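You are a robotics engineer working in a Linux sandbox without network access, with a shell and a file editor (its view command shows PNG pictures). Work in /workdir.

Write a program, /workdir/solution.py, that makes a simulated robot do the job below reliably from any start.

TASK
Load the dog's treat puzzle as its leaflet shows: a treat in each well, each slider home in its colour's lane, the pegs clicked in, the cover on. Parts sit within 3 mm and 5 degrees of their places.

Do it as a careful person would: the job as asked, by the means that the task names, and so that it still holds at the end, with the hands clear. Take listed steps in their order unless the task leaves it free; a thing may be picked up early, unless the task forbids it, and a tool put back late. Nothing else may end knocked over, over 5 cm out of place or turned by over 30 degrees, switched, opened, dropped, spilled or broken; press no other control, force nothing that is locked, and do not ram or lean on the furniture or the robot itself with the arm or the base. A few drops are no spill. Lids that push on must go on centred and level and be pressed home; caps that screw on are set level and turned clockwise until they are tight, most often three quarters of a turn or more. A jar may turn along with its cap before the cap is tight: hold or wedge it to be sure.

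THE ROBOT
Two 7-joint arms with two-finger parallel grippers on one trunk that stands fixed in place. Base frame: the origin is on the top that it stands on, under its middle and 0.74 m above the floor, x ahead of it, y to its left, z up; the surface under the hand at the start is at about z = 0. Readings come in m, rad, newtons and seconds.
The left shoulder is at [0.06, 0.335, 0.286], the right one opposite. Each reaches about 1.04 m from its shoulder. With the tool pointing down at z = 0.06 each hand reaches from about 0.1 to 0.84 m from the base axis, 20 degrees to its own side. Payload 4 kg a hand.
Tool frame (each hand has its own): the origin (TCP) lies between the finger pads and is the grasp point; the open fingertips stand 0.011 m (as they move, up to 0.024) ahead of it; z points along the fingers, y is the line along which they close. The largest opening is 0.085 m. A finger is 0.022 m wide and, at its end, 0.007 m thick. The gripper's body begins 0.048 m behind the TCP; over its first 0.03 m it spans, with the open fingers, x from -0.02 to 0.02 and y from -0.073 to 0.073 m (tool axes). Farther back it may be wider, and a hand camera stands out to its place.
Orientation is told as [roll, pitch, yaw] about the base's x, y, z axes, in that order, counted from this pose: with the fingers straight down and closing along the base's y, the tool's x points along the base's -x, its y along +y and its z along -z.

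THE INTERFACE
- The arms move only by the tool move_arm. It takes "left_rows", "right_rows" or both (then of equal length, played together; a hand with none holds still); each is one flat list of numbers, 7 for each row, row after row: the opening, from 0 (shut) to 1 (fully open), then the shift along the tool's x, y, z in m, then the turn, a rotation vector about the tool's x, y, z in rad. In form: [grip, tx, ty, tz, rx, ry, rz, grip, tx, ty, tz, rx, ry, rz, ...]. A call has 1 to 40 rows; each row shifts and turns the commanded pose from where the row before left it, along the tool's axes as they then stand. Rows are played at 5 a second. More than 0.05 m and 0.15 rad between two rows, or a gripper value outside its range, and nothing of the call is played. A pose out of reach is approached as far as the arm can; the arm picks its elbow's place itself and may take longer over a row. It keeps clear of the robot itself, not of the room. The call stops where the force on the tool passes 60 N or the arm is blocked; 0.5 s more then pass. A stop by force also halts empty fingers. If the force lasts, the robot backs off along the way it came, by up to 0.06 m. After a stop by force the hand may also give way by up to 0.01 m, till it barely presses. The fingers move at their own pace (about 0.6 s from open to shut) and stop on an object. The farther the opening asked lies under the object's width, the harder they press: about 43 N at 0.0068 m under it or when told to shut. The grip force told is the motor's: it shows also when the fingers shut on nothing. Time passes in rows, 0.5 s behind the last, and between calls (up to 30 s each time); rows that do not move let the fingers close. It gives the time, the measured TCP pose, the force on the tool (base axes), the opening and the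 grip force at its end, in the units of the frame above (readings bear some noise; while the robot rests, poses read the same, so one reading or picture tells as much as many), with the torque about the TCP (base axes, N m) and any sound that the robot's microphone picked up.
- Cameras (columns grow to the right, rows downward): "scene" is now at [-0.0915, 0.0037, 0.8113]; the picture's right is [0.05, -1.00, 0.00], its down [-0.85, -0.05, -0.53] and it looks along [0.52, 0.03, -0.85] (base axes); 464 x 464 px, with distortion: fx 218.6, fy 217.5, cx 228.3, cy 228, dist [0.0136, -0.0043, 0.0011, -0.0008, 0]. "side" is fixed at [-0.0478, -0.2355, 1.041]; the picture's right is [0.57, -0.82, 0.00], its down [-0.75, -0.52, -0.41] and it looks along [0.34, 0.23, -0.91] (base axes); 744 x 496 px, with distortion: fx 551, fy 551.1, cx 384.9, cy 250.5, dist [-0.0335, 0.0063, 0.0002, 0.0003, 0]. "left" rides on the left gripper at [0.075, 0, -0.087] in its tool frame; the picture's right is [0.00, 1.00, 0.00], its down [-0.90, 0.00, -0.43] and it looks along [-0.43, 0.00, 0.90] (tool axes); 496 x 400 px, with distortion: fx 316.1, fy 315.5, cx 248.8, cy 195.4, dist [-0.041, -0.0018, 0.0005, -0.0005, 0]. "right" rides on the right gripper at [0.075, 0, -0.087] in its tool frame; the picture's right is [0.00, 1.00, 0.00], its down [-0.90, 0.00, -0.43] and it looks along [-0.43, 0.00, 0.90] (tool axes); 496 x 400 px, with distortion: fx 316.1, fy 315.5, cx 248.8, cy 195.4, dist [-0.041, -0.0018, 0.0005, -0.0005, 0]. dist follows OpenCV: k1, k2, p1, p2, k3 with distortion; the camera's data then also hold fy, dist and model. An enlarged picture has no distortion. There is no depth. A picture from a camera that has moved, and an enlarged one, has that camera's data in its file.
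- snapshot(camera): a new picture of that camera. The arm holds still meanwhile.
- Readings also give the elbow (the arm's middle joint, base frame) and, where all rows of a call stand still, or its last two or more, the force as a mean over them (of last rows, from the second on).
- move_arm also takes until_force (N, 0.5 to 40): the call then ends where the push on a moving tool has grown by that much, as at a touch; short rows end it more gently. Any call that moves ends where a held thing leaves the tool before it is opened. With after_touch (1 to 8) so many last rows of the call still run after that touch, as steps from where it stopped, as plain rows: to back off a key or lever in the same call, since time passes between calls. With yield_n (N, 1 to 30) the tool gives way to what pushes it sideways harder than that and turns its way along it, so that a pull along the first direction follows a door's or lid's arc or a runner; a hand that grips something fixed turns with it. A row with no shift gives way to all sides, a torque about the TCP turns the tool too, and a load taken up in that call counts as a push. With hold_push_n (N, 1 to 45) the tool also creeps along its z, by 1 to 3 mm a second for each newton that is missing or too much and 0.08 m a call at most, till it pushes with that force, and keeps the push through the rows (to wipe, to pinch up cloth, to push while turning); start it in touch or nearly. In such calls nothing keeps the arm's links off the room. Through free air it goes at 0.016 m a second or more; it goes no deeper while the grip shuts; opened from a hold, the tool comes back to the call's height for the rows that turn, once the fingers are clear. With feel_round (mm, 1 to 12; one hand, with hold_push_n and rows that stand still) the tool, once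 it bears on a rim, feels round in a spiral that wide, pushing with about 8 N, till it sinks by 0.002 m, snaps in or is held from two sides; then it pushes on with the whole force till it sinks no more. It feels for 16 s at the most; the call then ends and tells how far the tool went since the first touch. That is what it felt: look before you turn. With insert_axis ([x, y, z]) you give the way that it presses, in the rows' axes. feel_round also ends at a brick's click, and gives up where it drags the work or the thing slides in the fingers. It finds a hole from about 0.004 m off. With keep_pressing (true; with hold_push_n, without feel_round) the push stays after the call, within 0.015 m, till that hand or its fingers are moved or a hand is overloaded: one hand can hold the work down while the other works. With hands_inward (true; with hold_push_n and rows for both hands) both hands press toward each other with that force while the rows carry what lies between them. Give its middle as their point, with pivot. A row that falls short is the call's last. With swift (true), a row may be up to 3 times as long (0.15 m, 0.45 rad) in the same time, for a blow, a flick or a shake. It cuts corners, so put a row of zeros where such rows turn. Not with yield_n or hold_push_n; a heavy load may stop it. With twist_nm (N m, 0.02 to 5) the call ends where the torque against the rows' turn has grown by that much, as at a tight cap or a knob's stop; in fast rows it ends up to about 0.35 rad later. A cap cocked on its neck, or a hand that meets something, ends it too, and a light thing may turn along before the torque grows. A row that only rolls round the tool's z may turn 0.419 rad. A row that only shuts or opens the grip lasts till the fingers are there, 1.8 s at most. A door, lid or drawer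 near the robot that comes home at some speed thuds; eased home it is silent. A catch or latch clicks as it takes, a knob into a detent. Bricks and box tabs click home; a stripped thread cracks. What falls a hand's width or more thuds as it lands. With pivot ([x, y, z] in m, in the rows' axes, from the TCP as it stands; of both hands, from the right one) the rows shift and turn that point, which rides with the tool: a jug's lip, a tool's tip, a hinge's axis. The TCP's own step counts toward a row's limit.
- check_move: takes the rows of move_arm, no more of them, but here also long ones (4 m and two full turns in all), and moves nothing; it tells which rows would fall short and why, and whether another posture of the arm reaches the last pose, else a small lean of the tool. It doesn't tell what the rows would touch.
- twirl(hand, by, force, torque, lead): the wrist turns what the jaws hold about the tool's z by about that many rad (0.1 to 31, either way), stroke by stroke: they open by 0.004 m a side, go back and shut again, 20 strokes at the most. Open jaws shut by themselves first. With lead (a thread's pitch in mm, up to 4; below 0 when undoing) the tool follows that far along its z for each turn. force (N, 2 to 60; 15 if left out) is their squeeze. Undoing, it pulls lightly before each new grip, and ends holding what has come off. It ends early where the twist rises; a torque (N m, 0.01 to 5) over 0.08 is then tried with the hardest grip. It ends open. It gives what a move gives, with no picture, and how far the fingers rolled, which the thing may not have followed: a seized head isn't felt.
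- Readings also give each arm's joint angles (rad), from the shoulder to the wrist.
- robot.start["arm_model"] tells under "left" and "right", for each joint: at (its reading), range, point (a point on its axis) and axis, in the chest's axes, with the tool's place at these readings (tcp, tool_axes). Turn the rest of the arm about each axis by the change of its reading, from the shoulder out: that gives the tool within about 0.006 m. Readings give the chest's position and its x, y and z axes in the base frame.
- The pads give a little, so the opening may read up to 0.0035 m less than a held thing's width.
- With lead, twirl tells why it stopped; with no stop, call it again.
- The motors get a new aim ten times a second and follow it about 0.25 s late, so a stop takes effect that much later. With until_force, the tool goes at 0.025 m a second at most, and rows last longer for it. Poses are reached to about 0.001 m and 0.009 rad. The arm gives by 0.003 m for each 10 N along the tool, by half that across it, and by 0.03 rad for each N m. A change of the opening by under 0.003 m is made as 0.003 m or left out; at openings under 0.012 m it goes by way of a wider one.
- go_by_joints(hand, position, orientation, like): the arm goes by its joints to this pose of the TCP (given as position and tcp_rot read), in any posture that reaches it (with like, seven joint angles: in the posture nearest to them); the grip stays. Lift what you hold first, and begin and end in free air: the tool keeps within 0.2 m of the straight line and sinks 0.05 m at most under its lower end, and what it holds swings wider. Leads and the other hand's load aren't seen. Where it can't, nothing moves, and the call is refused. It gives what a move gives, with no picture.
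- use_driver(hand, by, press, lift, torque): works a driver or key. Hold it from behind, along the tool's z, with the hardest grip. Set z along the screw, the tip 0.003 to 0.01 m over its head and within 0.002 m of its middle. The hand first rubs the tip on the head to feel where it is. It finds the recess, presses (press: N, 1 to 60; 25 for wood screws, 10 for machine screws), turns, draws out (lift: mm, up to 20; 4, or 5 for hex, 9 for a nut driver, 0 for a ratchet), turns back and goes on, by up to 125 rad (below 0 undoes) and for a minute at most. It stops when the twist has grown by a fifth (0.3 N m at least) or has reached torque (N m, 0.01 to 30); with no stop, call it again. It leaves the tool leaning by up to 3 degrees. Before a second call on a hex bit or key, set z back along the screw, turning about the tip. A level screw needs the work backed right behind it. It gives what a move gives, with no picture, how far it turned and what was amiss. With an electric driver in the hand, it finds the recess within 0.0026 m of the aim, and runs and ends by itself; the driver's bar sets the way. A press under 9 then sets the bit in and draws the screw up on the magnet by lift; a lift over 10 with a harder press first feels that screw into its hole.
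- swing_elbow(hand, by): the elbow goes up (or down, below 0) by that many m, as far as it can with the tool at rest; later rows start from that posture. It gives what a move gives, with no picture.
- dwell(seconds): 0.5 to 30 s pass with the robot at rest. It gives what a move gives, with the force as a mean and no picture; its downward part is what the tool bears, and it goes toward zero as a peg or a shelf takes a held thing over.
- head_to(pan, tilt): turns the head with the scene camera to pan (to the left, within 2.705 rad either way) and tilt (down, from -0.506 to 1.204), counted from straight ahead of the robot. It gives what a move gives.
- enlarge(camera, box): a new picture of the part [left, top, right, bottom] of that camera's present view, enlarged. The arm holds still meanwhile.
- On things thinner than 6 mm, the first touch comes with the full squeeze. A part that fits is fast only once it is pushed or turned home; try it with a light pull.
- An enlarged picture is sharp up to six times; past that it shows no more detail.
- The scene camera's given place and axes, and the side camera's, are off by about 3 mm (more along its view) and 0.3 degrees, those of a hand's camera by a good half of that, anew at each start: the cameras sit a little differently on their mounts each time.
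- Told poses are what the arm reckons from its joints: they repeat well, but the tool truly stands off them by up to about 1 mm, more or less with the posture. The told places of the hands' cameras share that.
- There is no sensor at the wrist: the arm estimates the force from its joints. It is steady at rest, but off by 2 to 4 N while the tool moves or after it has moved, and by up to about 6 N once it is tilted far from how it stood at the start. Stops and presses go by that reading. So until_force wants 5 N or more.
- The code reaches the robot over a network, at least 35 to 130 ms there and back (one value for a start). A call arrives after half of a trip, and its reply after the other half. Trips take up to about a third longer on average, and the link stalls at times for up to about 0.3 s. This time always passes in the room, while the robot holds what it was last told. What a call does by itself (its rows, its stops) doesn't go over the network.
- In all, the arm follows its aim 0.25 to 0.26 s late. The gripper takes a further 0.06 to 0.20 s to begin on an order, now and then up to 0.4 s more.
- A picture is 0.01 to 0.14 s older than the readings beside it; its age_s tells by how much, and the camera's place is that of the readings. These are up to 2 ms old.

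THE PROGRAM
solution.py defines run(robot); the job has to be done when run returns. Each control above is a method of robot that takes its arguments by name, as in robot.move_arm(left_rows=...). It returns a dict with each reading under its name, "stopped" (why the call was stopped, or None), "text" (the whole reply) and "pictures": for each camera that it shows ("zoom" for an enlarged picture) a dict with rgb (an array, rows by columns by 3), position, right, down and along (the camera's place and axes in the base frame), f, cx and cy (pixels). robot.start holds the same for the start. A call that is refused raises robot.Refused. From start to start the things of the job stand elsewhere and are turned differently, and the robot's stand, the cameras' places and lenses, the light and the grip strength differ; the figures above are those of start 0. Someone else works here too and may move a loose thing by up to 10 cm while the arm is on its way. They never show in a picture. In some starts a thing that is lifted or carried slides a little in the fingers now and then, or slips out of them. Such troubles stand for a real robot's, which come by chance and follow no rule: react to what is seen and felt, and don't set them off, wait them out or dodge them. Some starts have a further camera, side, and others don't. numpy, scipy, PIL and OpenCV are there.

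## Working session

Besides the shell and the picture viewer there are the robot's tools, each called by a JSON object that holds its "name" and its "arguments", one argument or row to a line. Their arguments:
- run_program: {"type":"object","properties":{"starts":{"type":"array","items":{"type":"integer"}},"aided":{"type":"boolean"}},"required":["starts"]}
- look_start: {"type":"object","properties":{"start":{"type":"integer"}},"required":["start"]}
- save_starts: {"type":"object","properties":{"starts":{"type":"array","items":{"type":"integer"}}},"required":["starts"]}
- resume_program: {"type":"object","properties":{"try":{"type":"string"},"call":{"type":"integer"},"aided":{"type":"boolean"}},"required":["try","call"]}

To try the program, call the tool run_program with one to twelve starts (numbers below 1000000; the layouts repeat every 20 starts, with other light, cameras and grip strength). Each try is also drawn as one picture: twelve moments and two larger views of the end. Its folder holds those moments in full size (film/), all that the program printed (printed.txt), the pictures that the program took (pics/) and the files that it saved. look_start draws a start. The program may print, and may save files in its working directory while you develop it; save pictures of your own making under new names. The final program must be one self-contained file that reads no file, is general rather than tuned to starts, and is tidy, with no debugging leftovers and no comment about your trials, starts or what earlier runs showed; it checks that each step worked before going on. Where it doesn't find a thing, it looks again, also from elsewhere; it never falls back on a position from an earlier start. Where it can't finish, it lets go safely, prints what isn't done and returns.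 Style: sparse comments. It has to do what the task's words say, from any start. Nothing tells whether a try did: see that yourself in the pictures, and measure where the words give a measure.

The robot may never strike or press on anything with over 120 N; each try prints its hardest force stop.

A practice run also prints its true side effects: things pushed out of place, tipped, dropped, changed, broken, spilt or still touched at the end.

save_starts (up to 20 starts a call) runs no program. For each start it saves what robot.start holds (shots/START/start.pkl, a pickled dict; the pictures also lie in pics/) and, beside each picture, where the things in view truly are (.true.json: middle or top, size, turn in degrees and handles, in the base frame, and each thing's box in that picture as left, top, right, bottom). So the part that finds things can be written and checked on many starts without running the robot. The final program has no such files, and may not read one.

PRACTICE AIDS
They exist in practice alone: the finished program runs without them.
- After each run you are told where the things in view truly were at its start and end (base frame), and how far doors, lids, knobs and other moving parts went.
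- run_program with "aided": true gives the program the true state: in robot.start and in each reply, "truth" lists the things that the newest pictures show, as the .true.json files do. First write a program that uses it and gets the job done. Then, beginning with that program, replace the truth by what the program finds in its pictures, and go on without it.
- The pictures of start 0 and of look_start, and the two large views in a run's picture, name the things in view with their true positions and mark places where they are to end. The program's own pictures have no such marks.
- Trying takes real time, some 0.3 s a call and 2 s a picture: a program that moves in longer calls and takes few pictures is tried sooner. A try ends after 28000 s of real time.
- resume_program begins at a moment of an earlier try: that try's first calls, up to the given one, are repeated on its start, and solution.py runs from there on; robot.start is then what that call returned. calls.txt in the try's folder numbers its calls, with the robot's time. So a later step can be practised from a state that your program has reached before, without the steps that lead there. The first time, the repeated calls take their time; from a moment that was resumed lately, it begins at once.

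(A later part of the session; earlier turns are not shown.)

```bash
cd /workdir; cat > lib0.py <<'EOF'
import numpy as np, cv2, pickle
from scipy.spatial.transform import Rotation as Rot
R0=np.diag([-1.,1.,-1.])
def rot_of(rpy): return Rot.from_euler('xyz',rpy).as_matrix()@R0
class Arm:
    def __init__(s,robot,name):
        s.r=robot; s.n=name; s.take(robot.start); s.g=1.0
    def take(s,o):
        s.p=np.array(o[s.n+'_position']); s.R=rot_of(o[s.n+'_tcp_rot']); s.o=o
    def rows(s,p,R,step=0.04,turn=0.13):
        p=np.array(p,float)
        rv=Rot.from_matrix(s.R.T@R).as_rotvec()
        n=int(max(1,np.ceil(np.linalg.norm(p-s.p)/step),np.ceil(np.linalg.norm(rv)/turn)))
        rows=[];Rc=s.R
        for i in range(n):
            rows+= [s.g,*(Rc.T@(p-s.p)/n),*(rv/n)]
            Rc=Rc@Rot.from_rotvec(rv/n).as_matrix()
        return [float(x) for x in rows]
    def go(s,p,R,**k):
        o=s.r.move_arm(**{s.n+'_rows':s.rows(p,R,k.pop('step',0.04))},**k)
        s.take(o); print(s.n,'go',np.round(p,4),'->',s.p,o[s.n+'_tcp_rot'],o['stopped'],list(o['pictures'])); 
        return o
EOF
cat lib0.py > solution.py; cat >> solution.py <<'EOF'
def run(robot):
    L=Arm(robot,'left'); Rr=Arm(robot,'right')
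    o=L.go([0.25,0.45,0.3],R0); print(o['text'])
    Rr.go([0.25,-0.45,0.3],R0)
    o=robot.snapshot(camera='scene')
    o=robot.enlarge(camera='scene',box=[112,135,232,225]); print(o['text'], {k:v for k,v in o['pictures']['zoom'].items() if k!='rgb'}, o['pictures']['zoom']['rgb'].shape)
    o=robot.enlarge(camera='side',box=[255,0,470,205])
    o=robot.enlarge(camera='scene',box=[198,220,278,300])
    L.go([0.25,0.26,0.3],rot_of([0,-0.6,0]))
    robot.snapshot(camera='left')
    robot.enlarge(camera='left',box=[0,0,250,200])
    robot.enlarge(camera='left',box=[248,0,496,200])
    robot.enlarge(camera='left',box=[0,150,250,350])
    robot.enlarge(camera='left',box=[248,150,496,350])
    L.go([0.25,0.28,0.2],R0)
    robot.snapshot(camera='left')
    L.go([0.25,0.0,0.16],R0)
    robot.snapshot(camera='left')
    L.go([0.28,0.0,0.2],rot_of([0,0.44,0]))
    robot.snapshot(camera='left')
    robot.enlarge(camera='left',box=[130,0,370,200])
    robot.enlarge(camera='left',box=[130,150,370,350])
    Rr.go([0.28,-0.3,0.12],R0)
    robot.snapshot(camera='right')
EOF
```

```text
(no output)
```

{"name": "run_program", "arguments": {
  "starts": [0],
  "aided": true
}}

```text
start 0: the program ran to its end; ended at 19 s after 22 calls; force stops 0; side effects: none; picture: runs/003_start0/film.png
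truly, at the start (base frame, m): treat puzzle middle [0.255, -0.007, 0.019], turned -173.0 degrees; round dog treat middle [0.165, 0.202, 0.011], turned 143.0 degrees; round dog treat middle [0.208, 0.397, 0.008], turned 21.0 degrees; round dog treat middle [0.367, 0.163, 0.013], turned 6.0 degrees; round dog treat middle [0.284, 0.385, 0.018], turned 30.0 degrees; red slider middle [0.278, -0.35, 0.025], turned 2.0 degrees; yellow slider middle [0.282, -0.239, 0.025], turned 84.0 degrees; blue slider middle [0.167, -0.283, 0.023], turned -4.0 degrees; round cover middle [0.407, -0.369, 0.031], turned 86.0 degrees; locking peg middle [0.251, 0.181, 0.021], turned 168.0 degrees; locking peg middle [0.292, 0.296, 0.021], turned -8.0 degrees; locking peg middle [0.413, 0.358, 0.019], turned 29.0 degrees; treat puzzle leaflet middle [0.554, 0.256, 0.133], turned -90.0 degrees; oil lamp leaflet middle [0.569, -0.25, 0.133], turned -90.0 degrees; treat board middle [0.292, 0.282, 0.012], turned -85.0 degrees; slider board middle [0.3, -0.251, 0.005], turned -96.0 degrees
truly, at the end (base frame, m): treat puzzle middle [0.255, -0.007, 0.019], turned -173.0 degrees; round dog treat middle [0.165, 0.202, 0.011], turned 143.0 degrees; round dog treat middle [0.208, 0.397, 0.008], turned 21.0 degrees; round dog treat middle [0.367, 0.163, 0.013], turned 6.0 degrees; round dog treat middle [0.284, 0.385, 0.018], turned 30.0 degrees; red slider middle [0.278, -0.35, 0.025], turned 2.0 degrees; yellow slider middle [0.282, -0.239, 0.025], turned 84.0 degrees; blue slider middle [0.167, -0.283, 0.023], turned -4.0 degrees; round cover middle [0.407, -0.369, 0.031], turned 86.0 degrees; locking peg middle [0.251, 0.181, 0.021], turned 168.0 degrees; locking peg middle [0.292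, 0.296, 0.021], turned -8.0 degrees; locking peg middle [0.413, 0.358, 0.019], turned 29.0 degrees; slider board middle [0.3, -0.251, 0.005], turned -96.0 degrees; oil lamp leaflet middle [0.569, -0.25, 0.133], turned -90.0 degrees; treat board middle [0.292, 0.282, 0.012], turned -85.0 degrees; treat puzzle leaflet middle [0.554, 0.256, 0.133], turned -90.0 degrees
left go [0.25 0.45 0.3 ] -> [0.2499 0.45   0.3007] [-0.002, -0.005, 0.0] None []
clock: 4.2
left_position: [0.2499, 0.45, 0.3007]
left_tcp_rot: [-0.002, -0.005, 0.0]
left_ft_force: [1.3, 0.8, 1.1]
left_ft_torque: [0.13, 0.09, -0.2]
left_width: 0.0853
left_grip_force: 0.1
left_joint angles: [0.86, -0.49, 0.908, 2.066, 0.384, 1.401, 3.061]
left_elbow: [-0.0611, 0.482, 0.6589]
right_position: [0.4291, -0.1655, 0.3458]
right_tcp_rot: [0.0, 0.0, 0.0]
right_ft_force: [0.1, 0.0, -0.2]
right_ft_torque: [0.0, 0.02, 0.02]
right_width: 0.0853
right_grip_force: 0.1
right_joint angles: [-0.154, 0.309, -0.787, 1.461, 0.218, 1.463, 2.508]
right_elbow: [0.1811, -0.3561, 0.688]
left joints allow a turn about the tool's z of: [1.047, -6.283]
chest position: [-0.0001, -0.0002, 0.2858]
chest axes: [[1.0, 0.0, 0.0], [0.0, 1.0, 0.0], [0.0, 0.0, 1.0]]
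head pan, tilt: [0.054, 1.018]
right go [ 0.25 -0.45  0.3 ] -> [ 0.2491 -0.4503  0.2994] [0.007, -0.002, 0.0] None []
3.89 times; it has an f, cx and cy of its own {'position': array([-0.0915,  0.0037,  0.8113]), 'right': array([ 0.0542, -0.9985,  0.    ]), 'down': array([-0.8494, -0.0461, -0.5257]), 'along': array([ 0.5249,  0.0285, -0.8507]), 'f': 849.5, 'cx': 449.5, 'cy': 419.3, 'age_s': 0.046} (464, 464, 3)
left go [0.25 0.26 0.3 ] -> [0.2506 0.2602 0.2993] [0.008, -0.597, -0.005] None []
left go [0.25 0.28 0.2 ] -> [0.25   0.2795 0.2007] [-0.008, 0.002, -0.002] None []
left go [0.25 0.   0.16] -> [0.2502 0.0005 0.1576] [0.005, 0.0, 0.0] None []
left go [0.28 0.   0.2 ] -> [0.2795 0.0003 0.2004] [-0.006, 0.44, -0.003] None []
right go [ 0.28 -0.3   0.12] -> [ 0.2799 -0.3006  0.1188] [-0.007, 0.003, -0.001] None []
```

```bash
cd /workdir; ls runs/003_start0 runs/003_start0/pics; cat runs/003_start0/calls.txt | cut -c1-200; cat > mont.py <<'EOF'
import sys
from PIL import Image, ImageDraw
out=sys.argv[1]; cols=int(sys.argv[2]); sc=float(sys.argv[3]); fs=sys.argv[4:]
ims=[Image.open(f).convert('RGB') for f in fs]
ims=[i.resize((int(i.width*sc),int(i.height*sc)),Image.LANCZOS) for i in ims]
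w=max(i.width for i in ims);h=max(i.height for i in ims)
W=Image.new('RGB',(w*cols,h*((len(ims)+cols-1)//cols)))
for k,i in enumerate(ims):
    W.paste(i,(k%cols*w,k//cols*h)); ImageDraw.Draw(W).text((k%cols*w+3,k//cols*h+3),fs[k].split('/')[-1],fill=(0,255,255))
W.save(out)
EOF
```

```text
runs/003_start0:
calls.txt
film
film.png
pics
printed.txt
solution.py

runs/003_start0/pics:
000_left.json
000_left.png
000_right.json
000_right.png
000_scene.json
000_scene.png
000_side.json
000_side.png
004_scene.json
004_scene.png
005_zoom.json
005_zoom.png
006_zoom.json
006_zoom.png
007_zoom.json
007_zoom.png
009_left.json
009_left.png
010_zoom.json
010_zoom.png
011_zoom.json
011_zoom.png
012_zoom.json
012_zoom.png
013_zoom.json
013_zoom.png
015_left.json
015_left.png
018_left.json
018_left.png
020_left.json
020_left.png
021_zoom.json
021_zoom.png
022_zoom.json
022_zoom.png
024_right.json
024_right.png
1 4.2 s move_arm
2 8.0 s move_arm
3 8.1 s snapshot
4 8.2 s enlarge
5 8.2 s enlarge
6 8.3 s enlarge
7 10.0 s move_arm
8 10.1 s snapshot
9 10.2 s enlarge
10 10.3 s enlarge
11 10.4 s enlarge
12 10.5 s enlarge
13 12.1 s move_arm
14 12.2 s snapshot
15 15.1 s move_arm
16 15.2 s snapshot
17 16.6 s move_arm
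18 16.6 s snapshot
19 16.8 s enlarge
20 16.8 s enlarge
21 19.3 s move_arm
22 19.4 s snapshot
```

```bash
cd /workdir; P=runs/003_start0/pics; python3 mont.py pics/m1.png 2 1.7 $P/010_zoom.png $P/011_zoom.png $P/012_zoom.png $P/013_zoom.png;  python3 mont.py pics/m2.png 3 1.3 $P/015_left.png $P/018_left.png $P/020_left.png $P/021_zoom.png $P/022_zoom.png $P/024_right.png
```

```text
(no output)
```

View /workdir/pics/m1.png

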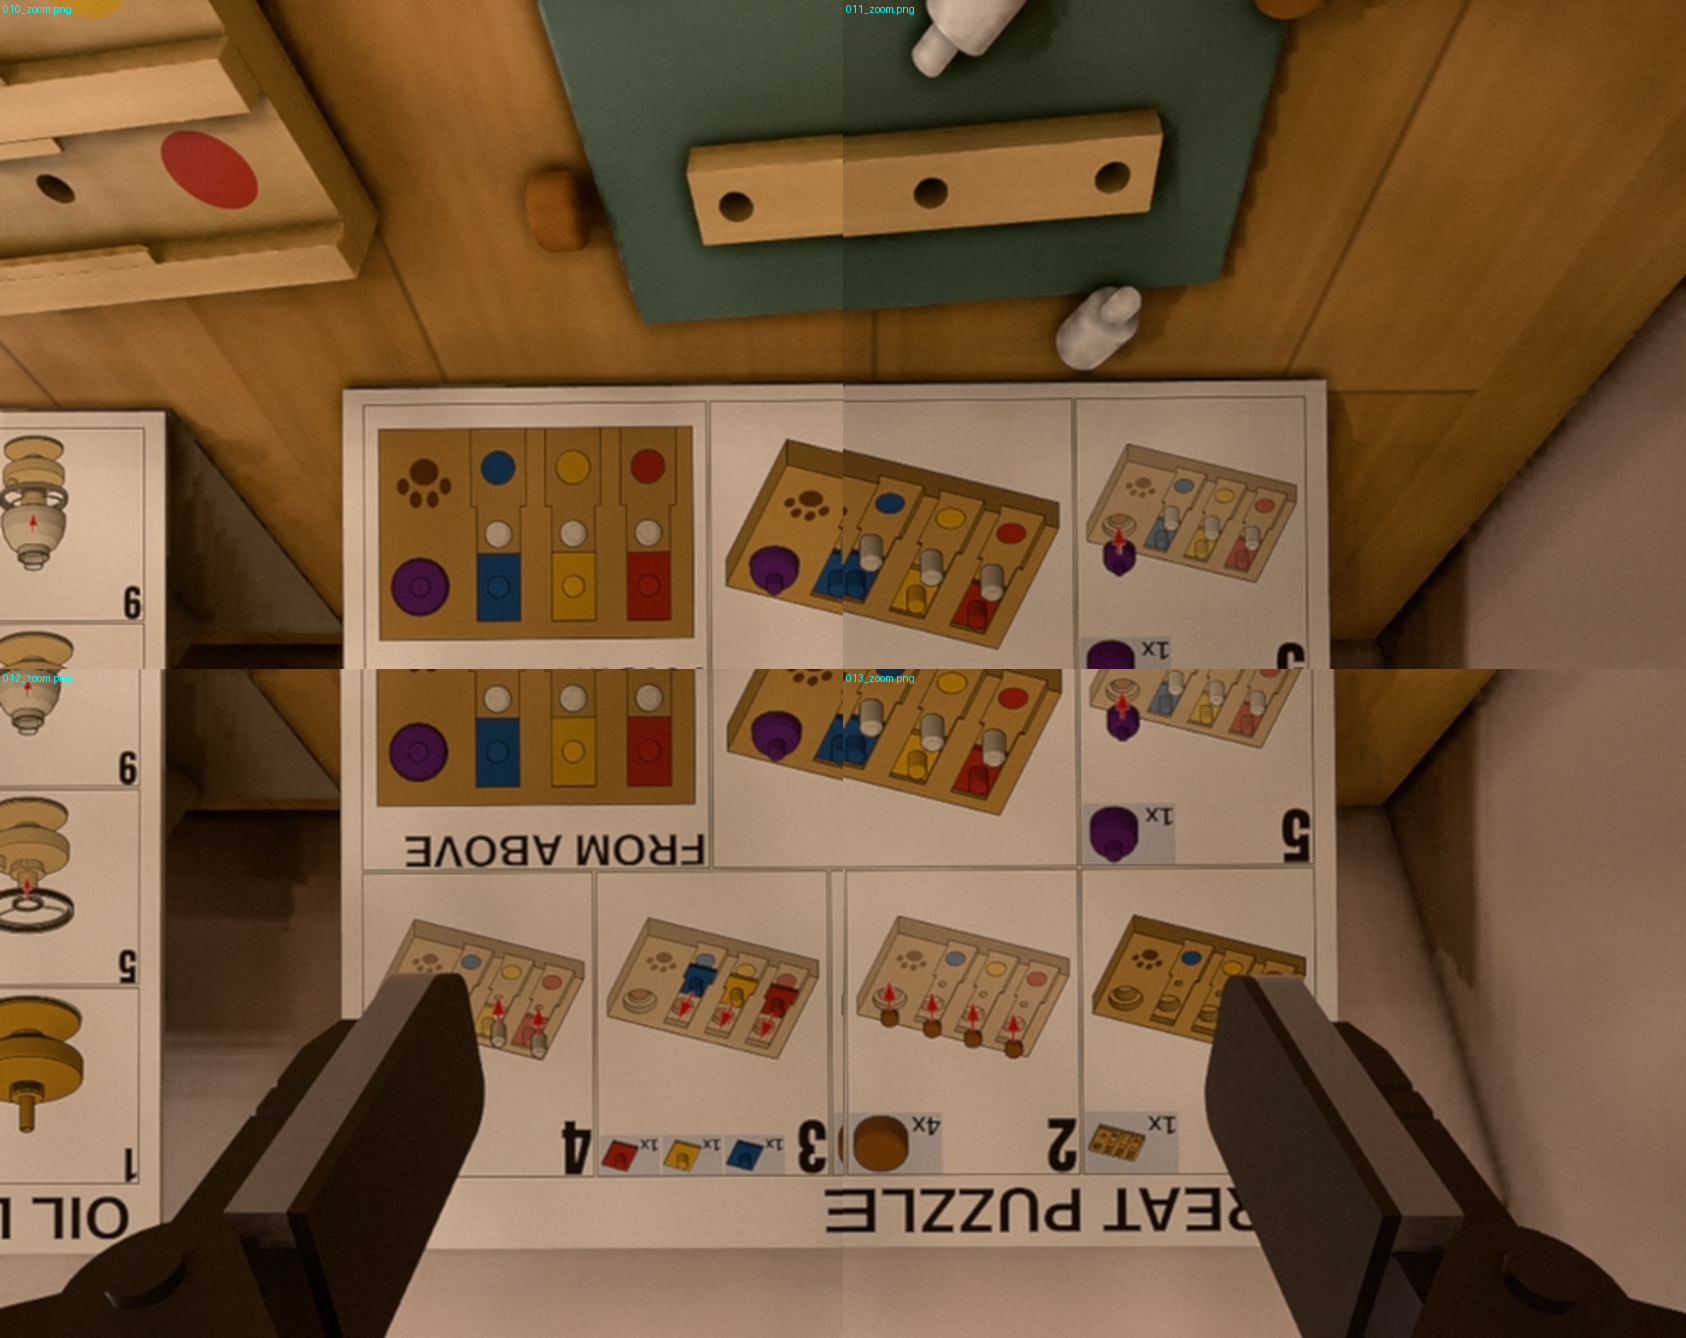

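View /workdir/pics/m2.png

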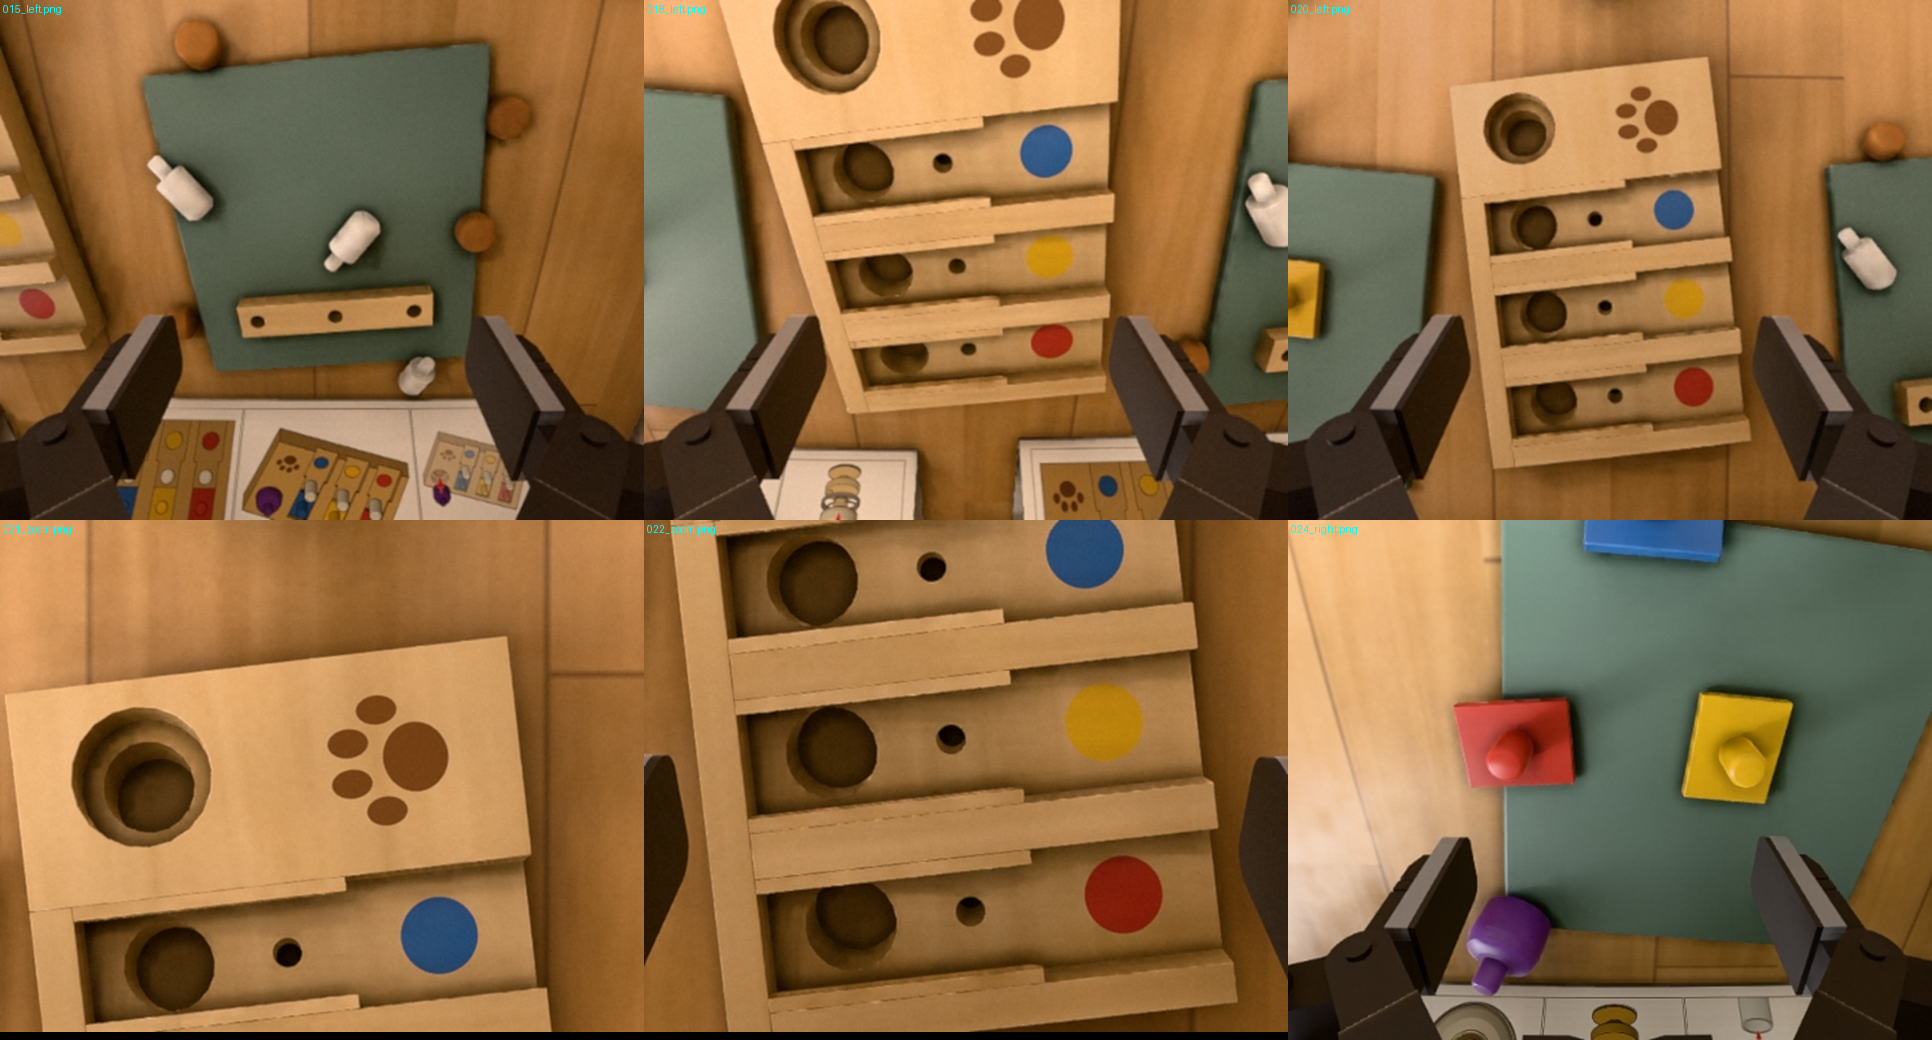

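```bash
cd /workdir; P=runs/003_start0/pics; python3 mont.py pics/m1.png 2 1.7 $P/005_zoom.png $P/006_zoom.png; cat $P/020_left.json; echo; cat $P/021_zoom.json; echo; cat $P/022_zoom.json
```

```text
{"position": [0.25, -0.0, 0.3112], "right": [-0.0006, 1.0, -0.0047], "down": [1.0, 0.0006, 0.0057], "along": [0.0057, -0.0047, -1.0], "f": 316.1, "cx": 248.8, "cy": 195.4, "fy": 315.5, "dist": [-0.041, -0.0018, 0.0005, -0.0005, 0], "model": "radial", "age_s": 0.046}
{"position": [0.2501, -0.0, 0.3113], "right": [-0.0009, 1.0, -0.0047], "down": [1.0, 0.0009, 0.0053], "along": [0.0053, -0.0047, -1.0], "f": 607.0, "cx": 245.2, "cy": 385.4, "age_s": 0.046}
{"position": [0.2502, -0.0, 0.3113], "right": [-0.001, 1.0, -0.0047], "down": [1.0, 0.0011, 0.0051], "along": [0.0051, -0.0047, -1.0], "f": 612.8, "cx": 245.4, "cy": 88.8, "age_s": 0.036}
```

View /workdir/pics/m1.png

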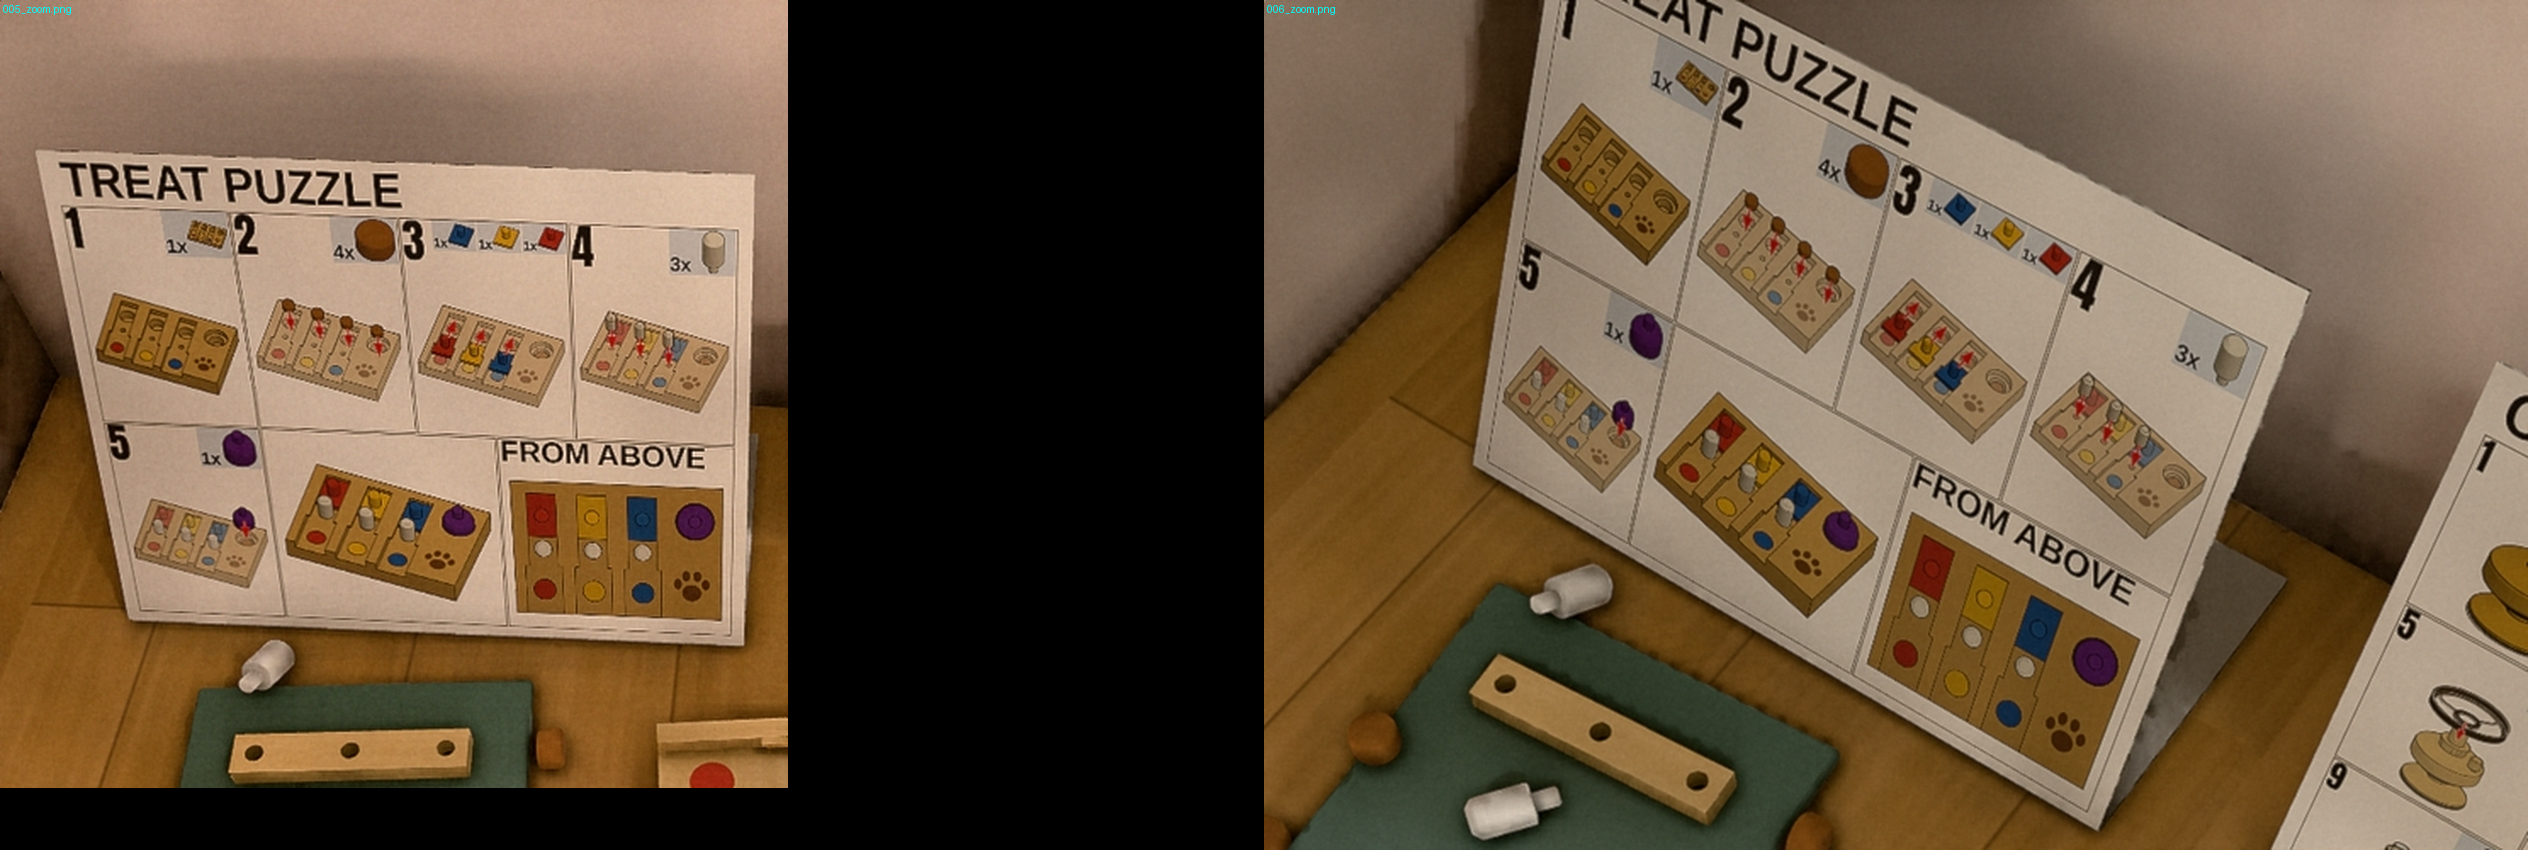

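View /workdir/runs/003_start0/film.png

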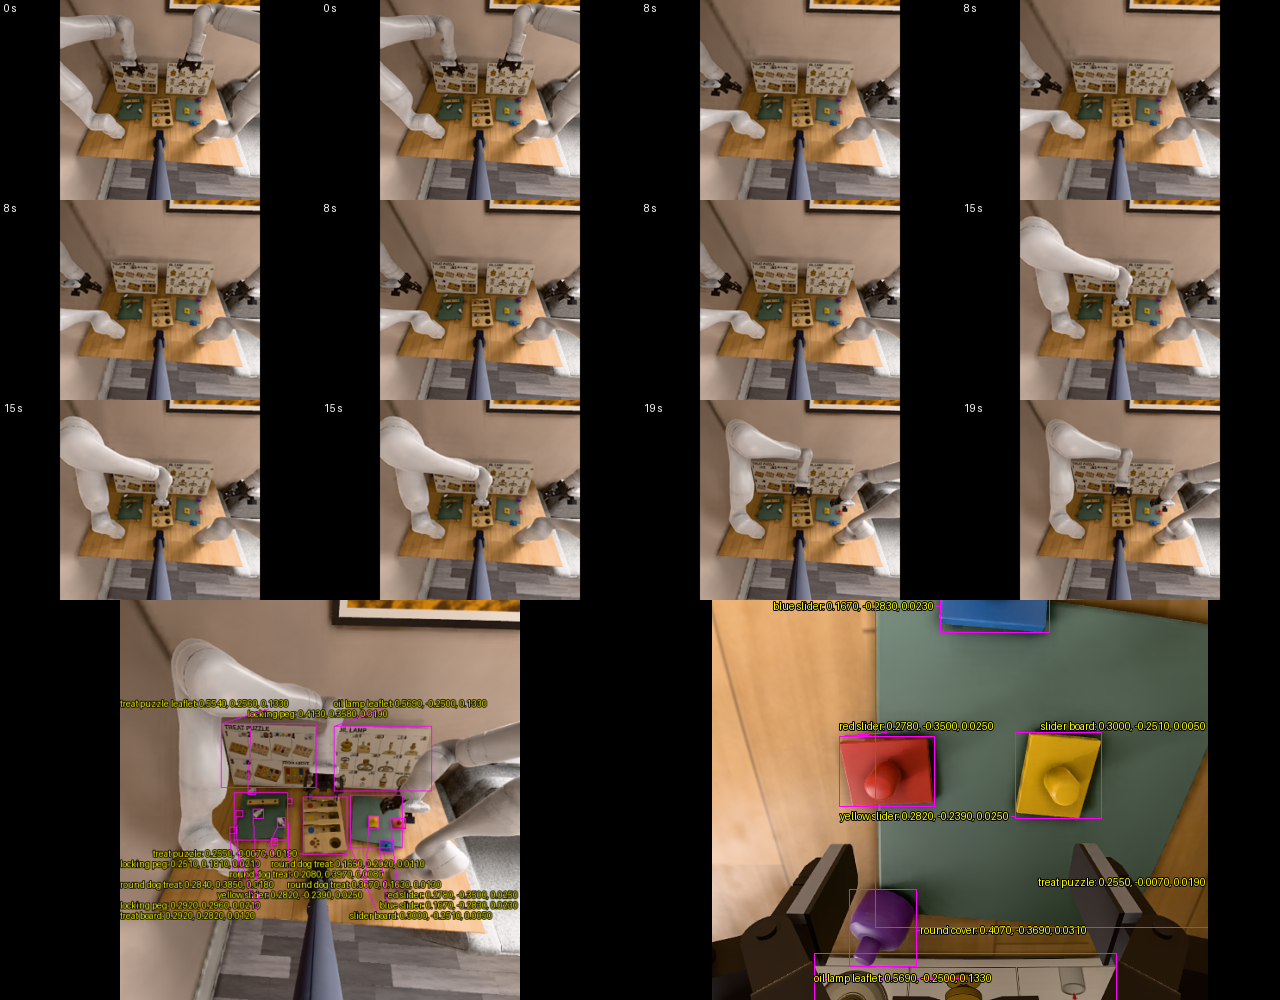

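```bash
cd /workdir; cat >> lib0.py <<'EOF'
CAMP=np.array([0.075,0,-0.087]); CAMZ=np.array([-0.432,0,0.902])
LOG=[]
def view(A,target,R,dist,zoom=None,tag=''):
    p=np.array(target)-R@(CAMP+dist*CAMZ)
    A.go(p,R); A.r.dwell(seconds=0.5)
    if zoom is None: o=A.r.snapshot(camera=A.n); pic=o['pictures'][A.n]
    else:
        w,h=248/zoom,200/zoom
        o=A.r.enlarge(camera=A.n,box=[int(248-w),int(195-h) if zoom>1.1 else 0,int(248+w),int(195+h)]); pic=o['pictures']['zoom']
    LOG.append(dict(tag=tag,arm=A.n,pic=pic,o={k:v for k,v in o.items() if k!='pictures'}))
EOF
cat lib0.py > solution.py; cat >> solution.py <<'EOF'
def run(robot):
    L=Arm(robot,'left'); Rr=Arm(robot,'right')
    L.go([0.25,0.3,0.3],R0)
    Rr.go([0.25,-0.4,0.3],R0)
    print(robot.check_move(left_rows=[1,0,0,0,0,0,1.5]))
    print(robot.check_move(left_rows=[1,0,0,0,0,0,-3,1,0,0,0,0,0,-3.]))
    print(robot.check_move(left_rows=[1,0,-0.7,0,0,0,0]))
    for yaw in (0,1.57,3.0):
        R=rot_of([0,0,yaw])
        view(L,[0.255,-0.007,0.03],R,0.3,None,'puz')
        view(L,[0.255,-0.007,0.03],R,0.3,1.6,'puz')
    for yaw in (3.0,1.57,0):
        R=rot_of([0,0,yaw])
        view(L,[0.29,-0.03,0.03],R,0.18,1.5,'lane')
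        view(L,[0.17,-0.05,0.03],R,0.18,2,'well')
    for yaw in (0,1.57):
        R=rot_of([0,0,yaw])
        view(L,[0.292,0.296,0.021],R,0.17,4,'peg')
        view(L,[0.284,0.385,0.018],R,0.17,4,'treat')
        view(L,[0.355,0.29,0.024],R,0.2,1.4,'stand')
    L.go([0.25,0.3,0.3],R0)
    for yaw in (0,1.57):
        R=rot_of([0,0,yaw])
        view(Rr,[0.282,-0.239,0.025],R,0.17,3,'slider')
        view(Rr,[0.407,-0.369,0.031],R,0.2,4,'cover')
    Rr.go([0.3,-0.2,0.2],rot_of([1.2,0,0])@Rot.from_rotvec([0,0,-1.57]).as_matrix())
    L.go([0.3,0.15,0.2],R0)
    o=robot.snapshot(camera='right'); LOG.append(dict(tag='grip',arm='right',pic=o['pictures']['right'],o={k:v for k,v in o.items() if k!='pictures'}))
    for g,yaw in ((1,1.57),(0.5,1.57),(0.0,1.57)):
        L.g=g; L.go([0.3,0.15,0.2],rot_of([0,0,yaw])); robot.dwell(seconds=1)
        for c in ('right','left'):
            o=robot.snapshot(camera=c); LOG.append(dict(tag='grip',arm=c,pic=o['pictures'][c],o={k:v for k,v in o.items() if k!='pictures'}))
    pickle.dump(LOG,open('log.pkl','wb'))
EOF
```

```text
(no output)
```

{"name": "run_program", "arguments": {
  "starts": [0],
  "aided": true
}}

```text
start 0: the program ran to its end; ended at 96 s after 87 calls; force stops 0; side effects: none; picture: runs/004_start0/film.png
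truly, at the start (base frame, m): treat puzzle middle [0.255, -0.007, 0.019], turned -173.0 degrees; round dog treat middle [0.165, 0.202, 0.011], turned 143.0 degrees; round dog treat middle [0.208, 0.397, 0.008], turned 21.0 degrees; round dog treat middle [0.367, 0.163, 0.013], turned 6.0 degrees; round dog treat middle [0.284, 0.385, 0.018], turned 30.0 degrees; red slider middle [0.278, -0.35, 0.025], turned 2.0 degrees; yellow slider middle [0.282, -0.239, 0.025], turned 84.0 degrees; blue slider middle [0.167, -0.283, 0.023], turned -4.0 degrees; round cover middle [0.407, -0.369, 0.031], turned 86.0 degrees; locking peg middle [0.251, 0.181, 0.021], turned 168.0 degrees; locking peg middle [0.292, 0.296, 0.021], turned -8.0 degrees; locking peg middle [0.413, 0.358, 0.019], turned 29.0 degrees; treat puzzle leaflet middle [0.554, 0.256, 0.133], turned -90.0 degrees; oil lamp leaflet middle [0.569, -0.25, 0.133], turned -90.0 degrees; treat board middle [0.292, 0.282, 0.012], turned -85.0 degrees; slider board middle [0.3, -0.251, 0.005], turned -96.0 degrees
truly, at the end (base frame, m): treat puzzle middle [0.255, -0.007, 0.019], turned -173.0 degrees; round dog treat middle [0.165, 0.202, 0.011], turned 143.0 degrees; round dog treat middle [0.208, 0.397, 0.008], turned 21.0 degrees; round dog treat middle [0.367, 0.163, 0.013], turned 6.0 degrees; round dog treat middle [0.284, 0.385, 0.018], turned 30.0 degrees; red slider middle [0.278, -0.35, 0.025], turned 2.0 degrees; yellow slider middle [0.282, -0.239, 0.025], turned 84.0 degrees; blue slider middle [0.167, -0.283, 0.023], turned -4.0 degrees; round cover middle [0.407, -0.369, 0.031], turned 86.0 degrees; locking peg middle [0.251, 0.181, 0.021], turned 168.0 degrees; locking peg middle [0.292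, 0.296, 0.021], turned -8.0 degrees; locking peg middle [0.413, 0.358, 0.019], turned 29.0 degrees; slider board middle [0.3, -0.251, 0.005], turned -96.0 degrees; treat board middle [0.292, 0.282, 0.012], turned -85.0 degrees; oil lamp leaflet middle [0.569, -0.25, 0.133], turned -90.0 degrees; treat puzzle leaflet middle [0.554, 0.256, 0.133], turned -90.0 degrees
0.2002 -0.0081  0.2134] [0.004, 0.002, 0.002] None []
left go [ 0.255  -0.0616  0.2136] -> [ 0.2547 -0.0614  0.2132] [0.003, 0.007, 1.571] None []
left go [ 0.255  -0.0616  0.2136] -> [ 0.2547 -0.0614  0.2133] [-0.005, -0.002, 1.567] None []
left go [ 0.3091 -0.0147  0.2136] -> [ 0.3091 -0.0156  0.2137] [0.0, -0.003, 3.0] None []
left go [ 0.3091 -0.0147  0.2136] -> [ 0.3092 -0.0143  0.2132] [-0.002, -0.005, 2.999] None []
left go [ 0.2927 -0.0304  0.1054] -> [ 0.2928 -0.0308  0.105 ] [0.0, 0.002, 3.0] None []
left go [ 0.1727 -0.0504  0.1054] -> [ 0.1724 -0.0499  0.1062] [0.003, 0.003, 3.0] None []
left go [ 0.29   -0.0328  0.1054] -> [ 0.2904 -0.0342  0.1047] [0.002, 0.0, 1.567] None []
left go [ 0.17   -0.0528  0.1054] -> [ 0.1692 -0.0524  0.1044] [-0.004, 0.0, 1.572] None []
left go [ 0.2872 -0.03    0.1054] -> [ 0.2881 -0.0296  0.1059] [-0.004, 0.002, -0.007] None []
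left go [ 0.1672 -0.05    0.1054] -> [ 0.1666 -0.0509  0.105 ] [0.0, -0.003, 0.007] None []
left go [0.2936 0.296  0.0873] -> [0.294  0.296  0.0872] [0.002, 0.0, -0.003] None []
left go [0.2856 0.385  0.0843] -> [0.2856 0.3845 0.0849] [-0.002, 0.0, 0.005] None []
left go [0.3436 0.29   0.1174] -> [0.3433 0.2897 0.117 ] [0.0, 0.007, -0.004] None []
left go [0.292  0.2976 0.0873] -> [0.2928 0.2979 0.0866] [-0.004, -0.002, 1.571] None []
left go [0.284  0.3866 0.0843] -> [0.2829 0.387  0.0848] [-0.003, 0.002, 1.571] None []
left go [0.355  0.2786 0.1174] -> [0.3559 0.2777 0.1173] [0.005, -0.004, 1.573] None []
left go [0.25 0.3  0.3 ] -> [0.2494 0.3012 0.2992] [-0.004, -0.005, -0.005] None []
right go [ 0.2836 -0.239   0.0913] -> [ 0.2831 -0.2403  0.0902] [-0.014, 0.007, 0.0] None []
right go [ 0.3956 -0.369   0.1244] -> [ 0.3962 -0.3699  0.1245] [0.012, -0.001, -0.001] None []
right go [ 0.282  -0.2374  0.0913] -> [ 0.2825 -0.2366  0.0905] [-0.003, 0.002, 1.571] None []
right go [ 0.407  -0.3804  0.1244] -> [ 0.359  -0.3267  0.1116] [-0.002, 0.0, 1.566] None []
right go [ 0.3 -0.2  0.2] -> [ 0.3138 -0.2252  0.1882] [-0.04, -0.972, 1.581] stopped in row 10 (right hand): the arm was blocked (upper arm on something outside); the commanded pose is now the measured one []
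left go [0.3  0.15 0.2 ] -> [0.3005 0.1506 0.2003] [0.002, 0.002, -0.002] None []
left go [0.3  0.15 0.2 ] -> [0.2995 0.149  0.2004] [0.004, -0.002, 1.573] None []
left go [0.3  0.15 0.2 ] -> [0.2997 0.1501 0.1996] [-0.003, 0.004, 1.571] None []
left go [0.3  0.15 0.2 ] -> [0.3007 0.1501 0.1995] [-0.003, -0.005, 1.571] None []
```

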